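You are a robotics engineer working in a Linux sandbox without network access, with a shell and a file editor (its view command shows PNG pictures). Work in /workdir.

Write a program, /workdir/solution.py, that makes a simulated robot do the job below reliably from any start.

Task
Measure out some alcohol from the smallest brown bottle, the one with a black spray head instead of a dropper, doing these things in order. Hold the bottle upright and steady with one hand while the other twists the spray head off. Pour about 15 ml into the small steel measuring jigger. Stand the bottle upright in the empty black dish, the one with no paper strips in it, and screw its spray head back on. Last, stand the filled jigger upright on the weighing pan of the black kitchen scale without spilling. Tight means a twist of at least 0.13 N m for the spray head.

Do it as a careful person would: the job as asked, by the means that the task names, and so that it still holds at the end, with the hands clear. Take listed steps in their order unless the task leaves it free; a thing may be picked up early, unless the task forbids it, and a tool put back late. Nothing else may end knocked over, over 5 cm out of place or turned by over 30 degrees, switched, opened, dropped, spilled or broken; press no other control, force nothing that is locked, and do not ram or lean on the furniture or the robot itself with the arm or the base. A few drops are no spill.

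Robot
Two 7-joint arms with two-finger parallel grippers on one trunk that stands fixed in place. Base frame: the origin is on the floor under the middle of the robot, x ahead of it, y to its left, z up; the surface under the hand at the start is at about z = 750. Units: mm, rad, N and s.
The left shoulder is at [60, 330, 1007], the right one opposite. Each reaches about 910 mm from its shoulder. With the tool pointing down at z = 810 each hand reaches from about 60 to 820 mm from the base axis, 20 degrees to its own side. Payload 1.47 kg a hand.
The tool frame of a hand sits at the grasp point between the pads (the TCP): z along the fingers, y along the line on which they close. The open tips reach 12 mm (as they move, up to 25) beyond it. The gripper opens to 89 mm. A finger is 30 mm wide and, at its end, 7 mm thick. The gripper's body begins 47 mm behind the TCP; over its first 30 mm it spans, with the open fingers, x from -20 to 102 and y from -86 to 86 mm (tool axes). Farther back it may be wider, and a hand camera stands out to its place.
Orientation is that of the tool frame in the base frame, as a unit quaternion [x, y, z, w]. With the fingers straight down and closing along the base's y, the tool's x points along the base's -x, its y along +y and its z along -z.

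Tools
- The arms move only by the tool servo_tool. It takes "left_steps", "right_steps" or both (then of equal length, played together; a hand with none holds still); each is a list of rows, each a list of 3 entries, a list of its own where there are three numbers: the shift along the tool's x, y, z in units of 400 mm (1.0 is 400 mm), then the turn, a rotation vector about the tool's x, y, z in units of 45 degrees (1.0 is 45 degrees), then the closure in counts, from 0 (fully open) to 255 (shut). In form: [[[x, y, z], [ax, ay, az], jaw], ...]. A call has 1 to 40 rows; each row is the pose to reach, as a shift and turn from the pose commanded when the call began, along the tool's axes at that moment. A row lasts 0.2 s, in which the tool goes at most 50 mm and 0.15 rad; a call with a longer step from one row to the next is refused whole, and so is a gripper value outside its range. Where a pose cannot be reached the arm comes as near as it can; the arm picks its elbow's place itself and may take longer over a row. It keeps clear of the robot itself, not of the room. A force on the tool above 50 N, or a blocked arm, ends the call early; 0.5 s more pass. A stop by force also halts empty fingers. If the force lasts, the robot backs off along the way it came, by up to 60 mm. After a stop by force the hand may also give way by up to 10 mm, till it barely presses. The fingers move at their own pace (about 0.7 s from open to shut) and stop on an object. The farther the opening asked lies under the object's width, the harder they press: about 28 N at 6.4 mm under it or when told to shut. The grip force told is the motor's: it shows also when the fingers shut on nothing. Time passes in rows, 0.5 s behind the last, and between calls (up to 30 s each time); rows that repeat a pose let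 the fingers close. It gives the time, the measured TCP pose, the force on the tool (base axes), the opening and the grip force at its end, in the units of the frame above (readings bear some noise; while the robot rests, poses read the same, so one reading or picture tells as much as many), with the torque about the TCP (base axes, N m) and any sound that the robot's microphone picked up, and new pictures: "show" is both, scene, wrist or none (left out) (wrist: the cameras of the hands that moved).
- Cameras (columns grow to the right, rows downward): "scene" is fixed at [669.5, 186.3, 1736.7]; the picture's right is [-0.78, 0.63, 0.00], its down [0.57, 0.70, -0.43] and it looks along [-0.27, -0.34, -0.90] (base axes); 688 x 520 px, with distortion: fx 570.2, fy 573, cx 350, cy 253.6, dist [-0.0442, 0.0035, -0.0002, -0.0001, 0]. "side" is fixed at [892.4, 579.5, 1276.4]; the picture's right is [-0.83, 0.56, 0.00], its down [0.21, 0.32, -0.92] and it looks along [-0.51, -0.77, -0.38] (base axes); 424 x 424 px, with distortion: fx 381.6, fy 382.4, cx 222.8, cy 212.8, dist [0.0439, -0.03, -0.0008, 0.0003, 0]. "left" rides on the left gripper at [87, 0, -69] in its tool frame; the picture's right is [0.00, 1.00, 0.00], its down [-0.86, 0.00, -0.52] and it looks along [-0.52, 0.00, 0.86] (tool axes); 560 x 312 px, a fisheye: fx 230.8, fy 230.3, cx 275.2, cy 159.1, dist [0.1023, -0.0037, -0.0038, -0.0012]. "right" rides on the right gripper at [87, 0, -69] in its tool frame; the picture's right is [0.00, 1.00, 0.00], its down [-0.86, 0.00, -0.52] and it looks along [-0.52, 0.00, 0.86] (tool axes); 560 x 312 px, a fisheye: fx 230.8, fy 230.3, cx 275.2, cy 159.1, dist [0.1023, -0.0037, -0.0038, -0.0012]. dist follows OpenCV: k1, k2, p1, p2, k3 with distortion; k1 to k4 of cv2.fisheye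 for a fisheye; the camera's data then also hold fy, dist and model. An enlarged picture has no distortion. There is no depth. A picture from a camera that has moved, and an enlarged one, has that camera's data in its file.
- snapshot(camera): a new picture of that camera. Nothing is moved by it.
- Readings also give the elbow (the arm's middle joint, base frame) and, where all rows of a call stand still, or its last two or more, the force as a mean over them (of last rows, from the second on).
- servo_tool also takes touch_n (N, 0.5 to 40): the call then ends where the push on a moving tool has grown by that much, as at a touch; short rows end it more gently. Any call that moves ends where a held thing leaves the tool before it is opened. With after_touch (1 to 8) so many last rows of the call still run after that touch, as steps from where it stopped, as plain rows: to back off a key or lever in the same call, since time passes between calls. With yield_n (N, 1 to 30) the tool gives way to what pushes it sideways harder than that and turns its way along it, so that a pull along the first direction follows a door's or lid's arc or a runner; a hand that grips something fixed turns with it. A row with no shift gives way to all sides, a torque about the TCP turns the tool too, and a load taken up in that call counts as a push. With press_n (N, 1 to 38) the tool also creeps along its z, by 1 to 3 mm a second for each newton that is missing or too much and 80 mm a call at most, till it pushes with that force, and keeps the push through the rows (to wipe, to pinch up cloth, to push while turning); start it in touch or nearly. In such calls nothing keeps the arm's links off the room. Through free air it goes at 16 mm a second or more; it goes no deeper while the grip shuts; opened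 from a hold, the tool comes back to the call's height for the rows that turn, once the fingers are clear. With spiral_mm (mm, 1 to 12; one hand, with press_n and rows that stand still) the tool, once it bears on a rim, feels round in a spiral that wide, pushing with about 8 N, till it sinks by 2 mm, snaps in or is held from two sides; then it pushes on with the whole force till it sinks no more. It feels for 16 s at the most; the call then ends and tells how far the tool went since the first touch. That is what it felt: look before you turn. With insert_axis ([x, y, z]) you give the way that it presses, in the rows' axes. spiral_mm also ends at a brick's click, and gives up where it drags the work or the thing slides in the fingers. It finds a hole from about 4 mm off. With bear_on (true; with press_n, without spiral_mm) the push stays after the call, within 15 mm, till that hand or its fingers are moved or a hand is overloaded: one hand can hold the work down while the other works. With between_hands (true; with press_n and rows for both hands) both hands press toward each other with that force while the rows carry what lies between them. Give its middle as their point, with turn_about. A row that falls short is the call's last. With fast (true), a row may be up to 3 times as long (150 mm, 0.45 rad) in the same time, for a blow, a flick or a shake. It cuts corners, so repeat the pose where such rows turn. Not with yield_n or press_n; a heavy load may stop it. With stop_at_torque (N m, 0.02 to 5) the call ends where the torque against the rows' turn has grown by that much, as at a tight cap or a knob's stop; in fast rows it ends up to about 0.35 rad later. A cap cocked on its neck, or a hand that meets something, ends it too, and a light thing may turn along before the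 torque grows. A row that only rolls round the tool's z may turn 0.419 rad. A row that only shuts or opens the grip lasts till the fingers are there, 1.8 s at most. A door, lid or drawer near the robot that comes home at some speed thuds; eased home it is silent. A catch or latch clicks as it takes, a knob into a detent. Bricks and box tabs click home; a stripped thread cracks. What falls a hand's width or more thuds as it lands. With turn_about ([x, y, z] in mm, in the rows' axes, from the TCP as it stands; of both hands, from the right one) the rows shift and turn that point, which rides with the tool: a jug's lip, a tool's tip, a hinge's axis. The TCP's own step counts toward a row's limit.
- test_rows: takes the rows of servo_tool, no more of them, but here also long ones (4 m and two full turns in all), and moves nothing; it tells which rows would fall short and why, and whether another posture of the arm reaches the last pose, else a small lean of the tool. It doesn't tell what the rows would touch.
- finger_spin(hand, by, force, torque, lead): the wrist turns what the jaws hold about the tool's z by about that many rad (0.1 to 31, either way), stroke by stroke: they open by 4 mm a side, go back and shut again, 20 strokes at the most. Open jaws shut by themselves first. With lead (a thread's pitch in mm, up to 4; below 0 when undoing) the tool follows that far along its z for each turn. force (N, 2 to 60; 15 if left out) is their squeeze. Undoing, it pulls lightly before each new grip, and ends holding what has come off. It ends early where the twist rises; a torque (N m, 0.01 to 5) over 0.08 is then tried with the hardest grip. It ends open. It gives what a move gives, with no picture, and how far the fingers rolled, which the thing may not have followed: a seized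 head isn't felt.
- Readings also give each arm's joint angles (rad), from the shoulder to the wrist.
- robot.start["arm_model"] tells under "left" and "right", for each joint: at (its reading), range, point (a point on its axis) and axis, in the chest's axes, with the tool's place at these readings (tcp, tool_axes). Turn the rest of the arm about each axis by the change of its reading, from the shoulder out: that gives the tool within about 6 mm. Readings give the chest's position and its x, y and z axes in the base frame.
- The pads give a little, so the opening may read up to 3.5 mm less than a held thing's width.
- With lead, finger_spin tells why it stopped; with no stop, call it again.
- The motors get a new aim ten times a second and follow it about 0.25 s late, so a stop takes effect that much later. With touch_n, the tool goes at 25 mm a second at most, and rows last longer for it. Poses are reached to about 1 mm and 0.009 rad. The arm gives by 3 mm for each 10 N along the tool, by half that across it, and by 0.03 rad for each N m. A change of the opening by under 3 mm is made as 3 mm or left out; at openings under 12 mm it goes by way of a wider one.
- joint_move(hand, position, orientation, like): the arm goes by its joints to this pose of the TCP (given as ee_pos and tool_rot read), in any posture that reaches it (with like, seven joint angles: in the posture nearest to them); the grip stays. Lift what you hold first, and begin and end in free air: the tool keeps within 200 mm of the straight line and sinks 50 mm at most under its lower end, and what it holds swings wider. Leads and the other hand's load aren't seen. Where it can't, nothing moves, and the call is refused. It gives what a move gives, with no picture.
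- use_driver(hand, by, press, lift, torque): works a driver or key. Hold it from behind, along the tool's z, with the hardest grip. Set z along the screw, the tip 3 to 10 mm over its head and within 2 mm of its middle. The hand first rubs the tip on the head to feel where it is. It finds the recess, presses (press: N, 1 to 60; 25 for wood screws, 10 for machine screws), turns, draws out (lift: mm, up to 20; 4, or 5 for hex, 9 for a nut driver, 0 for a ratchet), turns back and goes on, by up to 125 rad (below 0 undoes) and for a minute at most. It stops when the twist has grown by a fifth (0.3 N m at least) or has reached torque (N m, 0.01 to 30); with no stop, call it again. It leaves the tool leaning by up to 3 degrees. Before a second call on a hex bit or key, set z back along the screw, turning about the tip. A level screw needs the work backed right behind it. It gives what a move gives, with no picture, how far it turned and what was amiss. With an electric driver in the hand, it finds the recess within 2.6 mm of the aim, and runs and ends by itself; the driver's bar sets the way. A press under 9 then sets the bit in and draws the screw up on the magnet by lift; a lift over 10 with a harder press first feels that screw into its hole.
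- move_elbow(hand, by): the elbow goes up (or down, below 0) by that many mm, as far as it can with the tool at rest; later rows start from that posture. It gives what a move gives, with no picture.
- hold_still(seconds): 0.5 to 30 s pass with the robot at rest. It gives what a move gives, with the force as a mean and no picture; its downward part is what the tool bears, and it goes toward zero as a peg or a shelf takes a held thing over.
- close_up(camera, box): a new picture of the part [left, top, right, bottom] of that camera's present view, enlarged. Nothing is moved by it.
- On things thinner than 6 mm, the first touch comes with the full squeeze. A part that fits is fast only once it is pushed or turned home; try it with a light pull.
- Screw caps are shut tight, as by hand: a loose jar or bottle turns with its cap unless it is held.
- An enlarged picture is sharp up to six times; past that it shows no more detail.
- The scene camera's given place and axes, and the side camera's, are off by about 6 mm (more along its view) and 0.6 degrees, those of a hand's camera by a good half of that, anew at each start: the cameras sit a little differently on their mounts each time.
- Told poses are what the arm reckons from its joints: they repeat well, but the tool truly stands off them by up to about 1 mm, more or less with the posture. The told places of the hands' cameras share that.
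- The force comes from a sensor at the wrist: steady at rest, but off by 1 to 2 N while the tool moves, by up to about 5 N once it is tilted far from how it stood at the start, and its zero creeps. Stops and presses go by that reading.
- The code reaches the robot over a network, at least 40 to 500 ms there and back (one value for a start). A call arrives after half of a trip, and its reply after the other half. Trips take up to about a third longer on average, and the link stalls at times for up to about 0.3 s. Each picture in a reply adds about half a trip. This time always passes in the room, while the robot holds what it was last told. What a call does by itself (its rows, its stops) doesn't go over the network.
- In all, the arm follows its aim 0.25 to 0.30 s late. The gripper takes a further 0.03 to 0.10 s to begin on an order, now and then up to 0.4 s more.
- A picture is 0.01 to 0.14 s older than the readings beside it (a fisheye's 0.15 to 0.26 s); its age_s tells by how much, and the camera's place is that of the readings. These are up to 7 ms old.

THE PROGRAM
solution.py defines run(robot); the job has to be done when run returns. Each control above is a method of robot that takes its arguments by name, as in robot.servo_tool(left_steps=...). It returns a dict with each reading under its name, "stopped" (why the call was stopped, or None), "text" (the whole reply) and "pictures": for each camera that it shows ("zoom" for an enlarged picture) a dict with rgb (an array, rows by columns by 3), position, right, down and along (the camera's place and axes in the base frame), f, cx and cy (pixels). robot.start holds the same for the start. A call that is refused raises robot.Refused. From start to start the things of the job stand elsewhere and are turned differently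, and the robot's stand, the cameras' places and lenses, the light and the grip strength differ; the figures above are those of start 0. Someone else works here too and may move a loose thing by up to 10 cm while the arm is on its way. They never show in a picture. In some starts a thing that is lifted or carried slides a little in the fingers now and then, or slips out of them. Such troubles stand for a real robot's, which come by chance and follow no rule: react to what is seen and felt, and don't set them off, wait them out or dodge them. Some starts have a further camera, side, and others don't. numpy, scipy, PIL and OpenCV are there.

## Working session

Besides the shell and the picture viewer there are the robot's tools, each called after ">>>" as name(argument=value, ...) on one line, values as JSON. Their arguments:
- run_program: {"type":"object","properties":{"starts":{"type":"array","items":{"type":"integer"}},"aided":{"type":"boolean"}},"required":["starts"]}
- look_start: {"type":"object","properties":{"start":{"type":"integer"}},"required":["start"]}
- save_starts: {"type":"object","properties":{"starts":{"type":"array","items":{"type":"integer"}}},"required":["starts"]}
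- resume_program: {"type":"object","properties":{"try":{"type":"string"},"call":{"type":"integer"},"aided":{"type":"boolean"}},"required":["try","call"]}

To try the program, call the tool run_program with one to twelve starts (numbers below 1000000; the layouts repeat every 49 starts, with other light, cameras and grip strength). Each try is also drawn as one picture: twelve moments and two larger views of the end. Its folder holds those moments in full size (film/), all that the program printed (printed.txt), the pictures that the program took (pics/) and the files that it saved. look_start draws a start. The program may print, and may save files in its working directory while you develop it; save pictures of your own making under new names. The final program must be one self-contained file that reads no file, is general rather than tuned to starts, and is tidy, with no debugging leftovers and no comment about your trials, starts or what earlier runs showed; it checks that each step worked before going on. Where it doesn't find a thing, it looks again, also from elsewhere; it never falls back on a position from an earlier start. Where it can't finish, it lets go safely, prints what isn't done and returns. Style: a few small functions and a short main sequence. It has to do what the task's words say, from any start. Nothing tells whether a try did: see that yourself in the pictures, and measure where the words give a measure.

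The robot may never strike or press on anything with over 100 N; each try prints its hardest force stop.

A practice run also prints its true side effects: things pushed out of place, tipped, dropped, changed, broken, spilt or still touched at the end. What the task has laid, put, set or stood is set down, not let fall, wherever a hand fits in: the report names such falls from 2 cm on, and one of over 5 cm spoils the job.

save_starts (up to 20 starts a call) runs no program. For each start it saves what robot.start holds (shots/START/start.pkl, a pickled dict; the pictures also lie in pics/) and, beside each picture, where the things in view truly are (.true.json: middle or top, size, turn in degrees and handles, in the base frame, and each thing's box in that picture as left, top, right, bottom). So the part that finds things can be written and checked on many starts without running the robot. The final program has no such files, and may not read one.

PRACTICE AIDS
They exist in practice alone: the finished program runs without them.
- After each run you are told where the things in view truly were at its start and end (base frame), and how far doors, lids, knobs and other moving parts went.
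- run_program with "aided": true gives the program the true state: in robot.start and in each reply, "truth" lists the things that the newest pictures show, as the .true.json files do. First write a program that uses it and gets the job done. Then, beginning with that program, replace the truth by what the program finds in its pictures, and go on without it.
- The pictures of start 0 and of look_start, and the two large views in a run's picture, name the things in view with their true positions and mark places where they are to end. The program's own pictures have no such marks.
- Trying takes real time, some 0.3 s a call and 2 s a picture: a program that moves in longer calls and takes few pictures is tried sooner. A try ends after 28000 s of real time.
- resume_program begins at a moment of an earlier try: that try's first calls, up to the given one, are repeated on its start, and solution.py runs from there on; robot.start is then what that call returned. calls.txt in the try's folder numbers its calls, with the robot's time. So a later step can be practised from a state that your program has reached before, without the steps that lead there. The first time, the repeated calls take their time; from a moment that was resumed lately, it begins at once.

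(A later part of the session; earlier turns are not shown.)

>>> run_program(starts=[130,131,132,133,134,135,136,137,147,148,149,150], aided=true)

```text
start 130: the program ran to its end; ended at 419 s after 209 calls; force stops 0; side effects: none; picture: runs/075_start130/film.png
truly, at the start (base frame, mm): spray bottle middle [725.0, -144.0, 790.0], turned -50.0 degrees; jigger middle [713.0, 137.0, 793.0], turned -87.0 degrees; empty dish middle [449.0, -238.0, 765.0], turned -27.0 degrees; kitchen scale pan top [388.0, 130.0, 768.0], turned -90.0 degrees; kitchen scale middle [370.0, 130.0, 759.0], turned -90.0 degrees; kitchen scale tare button middle [284.0, 75.0, 769.0], slid to -0.0 (shut 0.0, open 2.0); record card middle [598.0, 114.0, 751.0], turned -88.0 degrees; paper straw middle [611.0, 279.0, 756.0], turned 177.0 degrees; instruction card middle [635.0, 263.0, 752.0], turned -90.0 degrees; scent menu middle [640.0, 270.0, 751.0], turned -91.0 degrees
truly, at the end (base frame, mm): spray bottle middle [450.0, -238.0, 795.0], turned -116.0 degrees; jigger middle [384.0, 128.0, 811.0], turned -83.0 degrees; empty dish middle [449.0, -238.0, 765.0], turned -27.0 degrees; kitchen scale pan top [388.0, 130.0, 768.0], turned -90.0 degrees; spray button middle [450.0, -238.0, 859.0], slid to -0.0 (shut 0.0, open 4.0); used glove middle [591.0, 398.0, 764.0]; spray head middle [450.0, -238.0, 806.0], turned -58.0 degrees; ink pad middle [560.0, 675.0, 758.0], turned -90.0 degrees; metal sheet middle [629.0, -488.0, 751.0], turned -93.0 degrees; scent menu middle [620.0, 397.0, 751.0], turned -88.0 degrees; candle jar middle [689.0, -401.0, 798.0], turned -20.0 degrees; rubber stamp middle [495.0, 785.0, 789.0], turned -90.0 degrees;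 metal sheet middle [633.0, 324.0, 750.0], turned -89.0 degrees; fork middle [712.0, 552.0, 757.0], turned 150.0 degrees
truly, parts that move: kitchen scale tare button slides from 0 (shut) to 2 (open) mm: -0 at the start, -0 to -0 on the way, -0 at the end; spray button slides from 0 (shut) to 4 (open) mm: -0 at the start, -0 to -0 on the way, -0 at the end

start 131: the program ran to its end; ended at 382 s after 212 calls; force stops 0; side effects: none; picture: runs/075_start131/film.png
truly, at the start (base frame, mm): spray bottle middle [725.0, -194.0, 790.0], turned -50.0 degrees; jigger middle [701.0, 66.0, 793.0], turned 67.0 degrees; empty dish middle [251.0, -135.0, 765.0], turned 86.0 degrees; kitchen scale pan top [388.0, 80.0, 768.0], turned -90.0 degrees; kitchen scale middle [370.0, 80.0, 759.0], turned -90.0 degrees; kitchen scale tare button middle [284.0, 25.0, 769.0], slid to -0.0 (shut 0.0, open 2.0); record card middle [598.0, 64.0, 751.0], turned -88.0 degrees; paper straw middle [611.0, 229.0, 756.0], turned 177.0 degrees; instruction card middle [635.0, 213.0, 752.0], turned -90.0 degrees; scent menu middle [640.0, 220.0, 751.0], turned -91.0 degrees
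truly, at the end (base frame, mm): spray bottle middle [252.0, -135.0, 795.0], turned -18.0 degrees; jigger middle [385.0, 76.0, 811.0], turned 111.0 degrees; empty dish middle [251.0, -135.0, 765.0], turned 86.0 degrees; kitchen scale pan top [388.0, 80.0, 768.0], turned -90.0 degrees; ink pad middle [560.0, 625.0, 758.0], turned -90.0 degrees; rubber stamp middle [495.0, 735.0, 789.0], turned -90.0 degrees; metal sheet middle [629.0, -538.0, 751.0], turned -93.0 degrees; candle jar middle [689.0, -451.0, 798.0], turned -20.0 degrees; used glove middle [591.0, 348.0, 764.0]; scent menu middle [620.0, 347.0, 751.0], turned -88.0 degrees; dial middle [520.0, 825.0, 798.0], turned to 0.0 degrees (shut 0.0, open 355.0); fork middle [712.0, 501.0, 757.0], turned 150.0 degrees; gift card middle [610.0, 745.0, 750.0], turned -86.0 degrees
truly, parts that move: kitchen scale tare button slides from 0 (shut) to 2 (open) mm: -0 at the start, -0 to -0 on the way, -0 at the end; spray button slides from 0 (shut) to 4 (open) mm: -0 at the start, -0 to -0 on the way, -0 at the end; dial turns from 0 (shut) to 355 (open) degrees: 0 at the start, 0 to 0 on the way, 0 at the end

start 132: the program ran to its end; ended at 396 s after 210 calls; force stops 0; side effects: none; picture: runs/075_start132/film.png
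truly, at the start (base frame, mm): spray bottle middle [725.0, -44.0, 790.0], turned -50.0 degrees; jigger middle [723.0, 198.0, 793.0], turned -90.0 degrees; empty dish middle [421.0, -218.0, 765.0], turned -38.0 degrees; kitchen scale pan top [388.0, 230.0, 768.0], turned -90.0 degrees; kitchen scale middle [370.0, 230.0, 759.0], turned -90.0 degrees; kitchen scale tare button middle [284.0, 175.0, 769.0], slid to -0.0 (shut 0.0, open 2.0); record card middle [598.0, 214.0, 751.0], turned -88.0 degrees; paper straw middle [611.0, 379.0, 756.0], turned 177.0 degrees; instruction card middle [635.0, 363.0, 752.0], turned -90.0 degrees; scent menu middle [640.0, 370.0, 751.0], turned -91.0 degrees; paper straw middle [695.0, 116.0, 754.0], turned -92.0 degrees; metal sheet middle [633.0, 424.0, 750.0], turned -89.0 degrees
truly, at the end (base frame, mm): spray bottle middle [421.0, -218.0, 795.0], turned -127.0 degrees; jigger middle [383.0, 228.0, 811.0], turned -87.0 degrees; empty dish middle [421.0, -218.0, 765.0], turned -38.0 degrees; kitchen scale pan top [388.0, 230.0, 768.0], turned -90.0 degrees; used glove middle [591.0, 498.0, 764.0]; spray button middle [421.0, -218.0, 859.0], slid to -0.0 (shut 0.0, open 4.0); scent menu middle [620.0, 497.0, 751.0], turned -88.0 degrees; spray head middle [421.0, -218.0, 806.0], turned -72.0 degrees; paper straw middle [611.0, 379.0, 756.0], turned 177.0 degrees; metal sheet middle [633.0, 424.0, 750.0], turned -89.0 degrees; metal sheet middle [629.0, -388.0, 751.0], turned -93.0 degrees; instruction card middle [635.0, 363.0, 752.0], turned -90.0 degrees; scent menu middle [640.0, 370.0, 751.0], turned -91.0 degrees; ink pad middle [560.0, 775.0, 758.0], turned -90.0 degrees
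truly, parts that move: kitchen scale tare button slides from 0 (shut) to 2 (open) mm: -0 at the start, -0 to -0 on the way, -0 at the end; spray button slides from 0 (shut) to 4 (open) mm: -0 at the start, -0 to -0 on the way, -0 at the end

start 133: the program ran to its end; ended at 432 s after 229 calls; force stops 0; side effects: none; picture: runs/075_start133/film.png
truly, at the start (base frame, mm): spray bottle middle [725.0, -194.0, 790.0], turned -50.0 degrees; jigger middle [787.0, -105.0, 793.0], turned 126.0 degrees; empty dish middle [339.0, -313.0, 765.0], turned 103.0 degrees; kitchen scale pan top [388.0, 80.0, 768.0], turned -90.0 degrees; kitchen scale middle [370.0, 80.0, 759.0], turned -90.0 degrees; kitchen scale tare button middle [284.0, 25.0, 769.0], slid to -0.0 (shut 0.0, open 2.0); record card middle [598.0, 64.0, 751.0], turned -88.0 degrees
truly, at the end (base frame, mm): spray bottle middle [338.0, -312.0, 795.0], turned -94.0 degrees; jigger middle [386.0, 82.0, 811.0], turned -174.0 degrees; empty dish middle [339.0, -313.0, 765.0], turned 103.0 degrees; kitchen scale pan top [388.0, 80.0, 768.0], turned -90.0 degrees; spray button middle [338.0, -312.0, 859.0], slid to -0.0 (shut 0.0, open 4.0); spray head middle [338.0, -312.0, 806.0], turned -25.0 degrees; ink pad middle [560.0, 625.0, 758.0], turned -90.0 degrees; rubber stamp middle [495.0, 735.0, 789.0], turned -90.0 degrees; metal sheet middle [629.0, -538.0, 751.0], turned -93.0 degrees; candle jar middle [689.0, -451.0, 798.0], turned -20.0 degrees; used glove middle [591.0, 348.0, 764.0]; scent menu middle [620.0, 347.0, 751.0], turned -88.0 degrees; dial middle [520.0, 825.0, 798.0], turned to 0.0 degrees (shut 0.0, open 355.0); fork middle [712.0, 501.0, 757.0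], turned 150.0 degrees; gift card middle [610.0, 745.0, 750.0], turned -86.0 degrees
truly, parts that move: kitchen scale tare button slides from 0 (shut) to 2 (open) mm: -0 at the start, -0 to -0 on the way, -0 at the end; spray button slides from 0 (shut) to 4 (open) mm: -0 at the start, -0 to -0 on the way, -0 at the end; dial turns from 0 (shut) to 355 (open) degrees: 0 at the start, 0 to 0 on the way, 0 at the end

start 134: the program ran to its end; ended at 462 s after 240 calls; force stops 0; side effects: none; picture: runs/075_start134/film.png
truly, at the start (base frame, mm): spray bottle middle [725.0, -144.0, 790.0], turned -50.0 degrees; jigger middle [723.0, 97.0, 793.0], turned -90.0 degrees; empty dish middle [317.0, -275.0, 765.0], turned 64.0 degrees; kitchen scale pan top [388.0, 130.0, 768.0], turned -90.0 degrees; kitchen scale middle [370.0, 130.0, 759.0], turned -90.0 degrees; kitchen scale tare button middle [284.0, 75.0, 769.0], slid to -0.0 (shut 0.0, open 2.0); spray button middle [725.0, -144.0, 854.0], slid to -0.0 (shut 0.0, open 4.0); spray head middle [725.0, -144.0, 801.0], turned -50.0 degrees; record card middle [598.0, 114.0, 751.0], turned -88.0 degrees; scent strip middle [733.0, -299.0, 783.0], turned -120.0 degrees
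truly, at the end (base frame, mm): spray bottle middle [315.0, -274.0, 795.0], turned -97.0 degrees; jigger middle [387.0, 127.0, 811.0], turned -94.0 degrees; empty dish middle [317.0, -275.0, 765.0], turned 64.0 degrees; kitchen scale pan top [388.0, 130.0, 768.0], turned -90.0 degrees; spray button middle [315.0, -274.0, 859.0], slid to -0.0 (shut 0.0, open 4.0); spray head middle [315.0, -274.0, 806.0], turned -46.0 degrees; used glove middle [591.0, 398.0, 764.0]; ink pad middle [560.0, 675.0, 758.0], turned -90.0 degrees; metal sheet middle [629.0, -488.0, 751.0], turned -93.0 degrees; scent menu middle [620.0, 397.0, 751.0], turned -88.0 degrees; candle jar middle [689.0, -401.0, 798.0], turned -20.0 degrees; rubber stamp middle [495.0, 785.0, 789.0], turned -90.0 degrees; metal sheet middle [633.0, 324.0, 750.0], turned -89.0 degrees; fork middle [712.0, 551.0, 757.0], turned 150.0 degrees
truly, parts that move: kitchen scale tare button slides from 0 (shut) to 2 (open) mm: -0 at the start, -0 to -0 on the way, -0 at the end; spray button slides from 0 (shut) to 4 (open) mm: -0 at the start, -0 to -0 on the way, -0 at the end

start 135: the program ran to its end; ended at 383 s after 210 calls; force stops 0; side effects: none; picture: runs/075_start135/film.png
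truly, at the start (base frame, mm): spray bottle middle [725.0, -44.0, 790.0], turned -50.0 degrees; jigger middle [928.0, 232.0, 793.0], turned 172.0 degrees; empty dish middle [299.0, 20.0, 765.0], turned -6.0 degrees; kitchen scale pan top [388.0, 230.0, 768.0], turned -90.0 degrees; kitchen scale middle [370.0, 230.0, 759.0], turned -90.0 degrees; kitchen scale tare button middle [284.0, 175.0, 769.0], slid to -0.0 (shut 0.0, open 2.0); record card middle [598.0, 214.0, 751.0], turned -88.0 degrees; paper straw middle [611.0, 379.0, 756.0], turned 177.0 degrees; spray button middle [725.0, -44.0, 854.0], slid to -0.0 (shut 0.0, open 4.0); instruction card middle [635.0, 363.0, 752.0], turned -90.0 degrees; scent menu middle [640.0, 370.0, 751.0], turned -91.0 degrees; spray head middle [725.0, -44.0, 801.0], turned -50.0 degrees; metal sheet middle [633.0, 424.0, 750.0], turned -89.0 degrees
truly, at the end (base frame, mm): spray bottle middle [299.0, 20.0, 795.0], turned 18.0 degrees; jigger middle [390.0, 221.0, 811.0], turned 107.0 degrees; empty dish middle [299.0, 20.0, 765.0], turned -6.0 degrees; kitchen scale pan top [388.0, 230.0, 768.0], turned -90.0 degrees; used glove middle [591.0, 498.0, 764.0]; scent menu middle [620.0, 497.0, 751.0], turned -88.0 degrees; paper straw middle [611.0, 379.0, 756.0], turned 177.0 degrees; metal sheet middle [633.0, 424.0, 750.0], turned -89.0 degrees; metal sheet middle [629.0, -388.0, 751.0], turned -93.0 degrees; instruction card middle [635.0, 363.0, 752.0], turned -90.0 degrees; scent menu middle [640.0, 370.0, 751.0], turned -91.0 degrees; ink pad middle [560.0, 775.0, 758.0], turned -90.0 degrees
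truly, parts that move: kitchen scale tare button slides from 0 (shut) to 2 (open) mm: -0 at the start, -0 to -0 on the way, -0 at the end; spray button slides from 0 (shut) to 4 (open) mm: -0 at the start, -0 to -0 on the way, -0 at the end

start 136: the program ran to its end; ended at 434 s after 222 calls; force stops 0; side effects: none; picture: runs/075_start136/film.png
truly, at the start (base frame, mm): spray bottle middle [725.0, -144.0, 790.0], turned -50.0 degrees; jigger middle [711.0, 126.0, 793.0], turned 25.0 degrees; empty dish middle [238.0, -113.0, 765.0], turned 178.0 degrees; kitchen scale pan top [388.0, 130.0, 768.0], turned -90.0 degrees; kitchen scale middle [370.0, 130.0, 759.0], turned -90.0 degrees; kitchen scale tare button middle [284.0, 75.0, 769.0], slid to -0.0 (shut 0.0, open 2.0); record card middle [598.0, 114.0, 751.0], turned -88.0 degrees; paper straw middle [611.0, 279.0, 756.0], turned 177.0 degrees; instruction card middle [635.0, 263.0, 752.0], turned -90.0 degrees; scent menu middle [640.0, 270.0, 751.0], turned -91.0 degrees
truly, at the end (base frame, mm): spray bottle middle [243.0, -116.0, 795.0], turned -69.0 degrees; jigger middle [384.0, 129.0, 811.0], turned -23.0 degrees; empty dish middle [238.0, -113.0, 765.0], turned 178.0 degrees; kitchen scale pan top [388.0, 130.0, 768.0], turned -90.0 degrees; used glove middle [591.0, 398.0, 764.0]; ink pad middle [560.0, 675.0, 758.0], turned -90.0 degrees; metal sheet middle [629.0, -488.0, 751.0], turned -93.0 degrees; scent menu middle [620.0, 397.0, 751.0], turned -88.0 degrees; candle jar middle [689.0, -401.0, 798.0], turned -20.0 degrees; rubber stamp middle [495.0, 785.0, 789.0], turned -90.0 degrees; metal sheet middle [633.0, 324.0, 750.0], turned -89.0 degrees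; fork middle [712.0, 551.0, 757.0], turned 150.0 degrees
truly, parts that move: kitchen scale tare button slides from 0 (shut) to 2 (open) mm: -0 at the start, -0 to -0 on the way, -0 at the end; spray button slides from 0 (shut) to 4 (open) mm: -0 at the start, -0 to -0 on the way, -0 at the end

start 137: the program ran to its end; ended at 402 s after 210 calls; force stops 0; side effects: none; picture: runs/075_start137/film.png
truly, at the start (base frame, mm): spray bottle middle [775.0, -144.0, 790.0], turned -50.0 degrees; jigger middle [803.0, -36.0, 793.0], turned 153.0 degrees; empty dish middle [310.0, -160.0, 765.0], turned 78.0 degrees; kitchen scale pan top [438.0, 130.0, 768.0], turned -90.0 degrees; kitchen scale tare button middle [334.0, 75.0, 769.0], slid to -0.0 (shut 0.0, open 2.0); kitchen scale middle [420.0, 130.0, 759.0], turned -90.0 degrees
truly, at the end (base frame, mm): spray bottle middle [307.0, -160.0, 795.0], turned -136.0 degrees; jigger middle [438.0, 129.0, 811.0], turned 154.0 degrees; empty dish middle [310.0, -160.0, 765.0], turned 78.0 degrees; kitchen scale pan top [438.0, 130.0, 768.0], turned -90.0 degrees; ink pad middle [610.0, 675.0, 758.0], turned -90.0 degrees; used glove middle [641.0, 398.0, 764.0]; metal sheet middle [679.0, -488.0, 751.0], turned -93.0 degrees; rubber stamp middle [545.0, 785.0, 789.0], turned -90.0 degrees; scent menu middle [670.0, 397.0, 751.0], turned -88.0 degrees; candle jar middle [739.0, -401.0, 798.0], turned -20.0 degrees
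truly, parts that move: kitchen scale tare button slides from 0 (shut) to 2 (open) mm: -0 at the start, -0 to -0 on the way, -0 at the end; spray button slides from 0 (shut) to 4 (open) mm: -0 at the start, -0 to -0 on the way, -0 at the end

start 147: the program ran to its end; ended at 381 s after 210 calls; force stops 0; side effects: none; picture: runs/075_start147/film.png
truly, at the start (base frame, mm): spray bottle middle [725.0, -194.0, 790.0], turned -50.0 degrees; jigger middle [768.0, -117.0, 793.0], turned 130.0 degrees; empty dish middle [425.0, -166.0, 765.0], turned -12.0 degrees; kitchen scale pan top [388.0, 80.0, 768.0], turned -90.0 degrees; kitchen scale middle [370.0, 80.0, 759.0], turned -90.0 degrees; kitchen scale tare button middle [284.0, 25.0, 769.0], slid to -0.0 (shut 0.0, open 2.0); record card middle [598.0, 64.0, 751.0], turned -88.0 degrees; paper straw middle [611.0, 229.0, 756.0], turned 177.0 degrees; instruction card middle [635.0, 213.0, 752.0], turned -90.0 degrees
truly, at the end (base frame, mm): spray bottle middle [424.0, -169.0, 795.0], turned -80.0 degrees; jigger middle [386.0, 76.0, 811.0], turned -158.0 degrees; empty dish middle [425.0, -166.0, 765.0], turned -12.0 degrees; kitchen scale pan top [388.0, 80.0, 768.0], turned -90.0 degrees; ink pad middle [560.0, 625.0, 758.0], turned -90.0 degrees; rubber stamp middle [495.0, 735.0, 789.0], turned -90.0 degrees; metal sheet middle [629.0, -538.0, 751.0], turned -93.0 degrees; candle jar middle [689.0, -451.0, 798.0], turned -20.0 degrees; used glove middle [591.0, 348.0, 764.0]; spray button middle [424.0, -169.0, 859.0], slid to -0.0 (shut 0.0, open 4.0); scent menu middle [620.0, 347.0, 751.0], turned -88.0 degrees; dial middle [520.0, 825.0, 798.0], turned to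 0.0 degrees (shut 0.0, open 355.0); spray head middle [424.0, -169.0, 806.0], turned -21.0 degrees; fork middle [712.0, 501.0, 757.0], turned 150.0 degrees; gift card middle [610.0, 745.0, 750.0], turned -86.0 degrees
truly, parts that move: kitchen scale tare button slides from 0 (shut) to 2 (open) mm: -0 at the start, -0 to -0 on the way, -0 at the end; spray button slides from 0 (shut) to 4 (open) mm: -0 at the start, -0 to -0 on the way, -0 at the end; dial turns from 0 (shut) to 355 (open) degrees: 0 at the start, 0 to 0 on the way, 0 at the end

start 148: the program ran to its end; ended at 385 s after 213 calls; force stops 0; side effects: none; picture: runs/075_start148/film.png
truly, at the start (base frame, mm): spray bottle middle [775.0, -144.0, 790.0], turned -50.0 degrees; jigger middle [773.0, 97.0, 793.0], turned -90.0 degrees; empty dish middle [465.0, -346.0, 765.0], turned -38.0 degrees; kitchen scale pan top [438.0, 130.0, 768.0], turned -90.0 degrees; kitchen scale tare button middle [334.0, 75.0, 769.0], slid to -0.0 (shut 0.0, open 2.0); kitchen scale middle [420.0, 130.0, 759.0], turned -90.0 degrees
truly, at the end (base frame, mm): spray bottle middle [466.0, -346.0, 795.0], turned -90.0 degrees; jigger middle [436.0, 131.0, 811.0], turned -112.0 degrees; empty dish middle [465.0, -346.0, 765.0], turned -38.0 degrees; kitchen scale pan top [438.0, 130.0, 768.0], turned -90.0 degrees; spray button middle [466.0, -346.0, 859.0], slid to -0.0 (shut 0.0, open 4.0); spray head middle [466.0, -346.0, 806.0], turned -31.0 degrees; ink pad middle [610.0, 675.0, 758.0], turned -90.0 degrees; used glove middle [641.0, 398.0, 764.0]; metal sheet middle [679.0, -488.0, 751.0], turned -93.0 degrees; rubber stamp middle [545.0, 785.0, 789.0], turned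 -90.0 degrees; scent menu middle [670.0, 397.0, 751.0], turned -88.0 degrees; candle jar middle [739.0, -401.0, 798.0], turned -20.0 degrees
truly, parts that move: kitchen scale tare button slides from 0 (shut) to 2 (open) mm: -0 at the start, -0 to -0 on the way, -0 at the end; spray button slides from 0 (shut) to 4 (open) mm: -0 at the start, -0 to -0 on the way, -0 at the end

start 149: the program ran to its end; ended at 476 s after 261 calls; force stops 0; side effects: none; picture: runs/075_start149/film.png
truly, at the start (base frame, mm): spray bottle middle [725.0, -144.0, 790.0], turned -50.0 degrees; jigger middle [723.0, 97.0, 793.0], turned -90.0 degrees; empty dish middle [260.0, -138.0, 765.0], turned -125.0 degrees; kitchen scale pan top [388.0, 130.0, 768.0], turned -90.0 degrees; kitchen scale middle [370.0, 130.0, 759.0], turned -90.0 degrees; kitchen scale tare button middle [284.0, 75.0, 769.0], slid to -0.0 (shut 0.0, open 2.0); record card middle [598.0, 114.0, 751.0], turned -88.0 degrees
truly, at the end (base frame, mm): spray bottle middle [259.0, -138.0, 795.0], turned -75.0 degrees; jigger middle [387.0, 125.0, 811.0], turned -101.0 degrees; empty dish middle [260.0, -138.0, 765.0], turned -125.0 degrees; kitchen scale pan top [388.0, 130.0, 768.0], turned -90.0 degrees; used glove middle [591.0, 398.0, 764.0]; ink pad middle [560.0, 675.0, 758.0], turned -90.0 degrees; metal sheet middle [629.0, -488.0, 751.0], turned -93.0 degrees; scent menu middle [620.0, 397.0, 751.0], turned -88.0 degrees; candle jar middle [689.0, -401.0, 798.0], turned -20.0 degrees; rubber stamp middle [495.0, 785.0, 789.0], turned -90.0 degrees; metal sheet middle [633.0, 324.0, 750.0], turned -89.0 degrees; fork middle [712.0, 551.0, 757.0], turned 150.0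 degrees
truly, parts that move: kitchen scale tare button slides from 0 (shut) to 2 (open) mm: -0 at the start, -0 to -0 on the way, -0 at the end; spray button slides from 0 (shut) to 4 (open) mm: -0 at the start, -0 to -0 on the way, -0 at the end

start 150: the program ran to its end; ended at 428 s after 229 calls; force stops 0; side effects: none; picture: runs/075_start150/film.png
truly, at the start (base frame, mm): spray bottle middle [775.0, -94.0, 790.0], turned -50.0 degrees; jigger middle [851.0, -11.0, 793.0], turned -1.0 degrees; empty dish middle [390.0, -209.0, 765.0], turned -6.0 degrees; kitchen scale pan top [438.0, 180.0, 768.0], turned -90.0 degrees; kitchen scale tare button middle [334.0, 125.0, 769.0], slid to -0.0 (shut 0.0, open 2.0); kitchen scale middle [420.0, 180.0, 759.0], turned -90.0 degrees
truly, at the end (base frame, mm): spray bottle middle [388.0, -208.0, 795.0], turned -107.0 degrees; jigger middle [436.0, 178.0, 811.0], turned -44.0 degrees; empty dish middle [390.0, -209.0, 765.0], turned -6.0 degrees; kitchen scale pan top [438.0, 180.0, 768.0], turned -90.0 degrees; spray button middle [388.0, -208.0, 859.0], slid to -0.0 (shut 0.0, open 4.0); used glove middle [641.0, 448.0, 764.0]; spray head middle [388.0, -208.0, 806.0], turned -51.0 degrees; scent menu middle [670.0, 447.0, 751.0], turned -88.0 degrees; ink pad middle [610.0, 725.0, 758.0], turned -90.0 degrees; metal sheet middle [679.0, -438.0, 751.0], turned -93.0 degrees
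truly, parts that move: kitchen scale tare button slides from 0 (shut) to 2 (open) mm: -0 at the start, -0 to -0 on the way, -0 at the end; spray button slides from 0 (shut) to 4 (open) mm: -0 at the start, -0 to -0 on the way, -0 at the end
```

```bash
cd /workdir && python ev.py 75 | cut -c1-260
```

```text
130 | slid(0.90,0.6) final 14.92 | pour 78 [10.3, 11.7, 13.1, 14.5] turned 362.98
131 | slid(0.87,-0.1) final 14.92 | pour 79 [10.3, 11.3, 13.1, 14.9] turned 360.89
132 | slid(0.87,1.3) final 14.54 | pour 77 [9.0, 11.0, 13.4, 14.5] turned 362.19
133 | 24:LOSS 24:heard 31:search fallen jigger 31:search jigger slid(0.84,0.3) final 14.92 | pour 74 [9.0, 11.0, 12.4, 14.2] turned 417.87
134 | 26:LOSS 33:search jigger 33:search fallen jigger slid(0.90,-0.4) final 15.67 | pour 79 [11.0, 12.0, 13.8, 15.7] turned 362.32
135 | slid(0.90,-1.0) final 14.54 | pour 78 [9.7, 10.7, 12.7, 14.2] turned 362.20
136 | slid(0.89,-1.0) final 15.29 | pour 79 [10.3, 11.3, 13.4, 14.5] turned 361.84
137 | slid(0.85,-0.7) final 15.67 | pour 79 [9.7, 11.7, 13.4, 14.9] turned 361.15
147 | slid(0.90,-1.0) final 15.29 | pour 79 [10.7, 12.0, 13.4, 14.9] turned 362.96
148 | slid(0.91,-3.0) final 16.06 | pour 79 [11.0, 11.0, 13.8, 15.3] turned 361.30
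149 | 93:LOSS 93:heard slid(0.89,-1.3) 172:search fallen head final 13.81 | pour 78 [8.7, 12.0, 12.4, 13.8] turned 361.68
150 | 93:LOSS 100:search fallen bottle 100:search bottle slid(0.90,-2.0) final 15.67 | pour 79 [9.7, 11.3, 13.4, 14.9] turned 362.51
```

View /workdir/v/d.png

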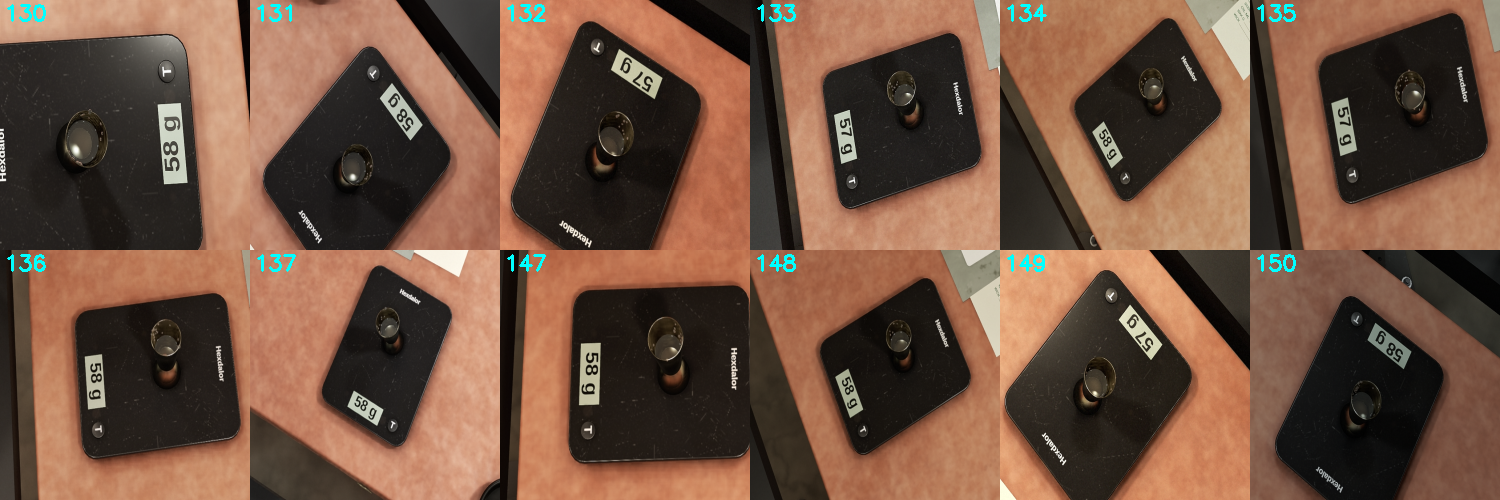

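```bash
cd /workdir && cat final.sh && sh final.sh && python -c "import solution; print('ok')" && wc -l solution.py && awk 'length>120' solution.py | wc -l
```

```text
cd /workdir; cat src/[a-f]_*.py | grep -v "^ *note(" | python -c "import sys; sys.stdout.write(sys.stdin.read().rstrip()+'\n')" > solution.py
ok
1151 solution.py
0
```

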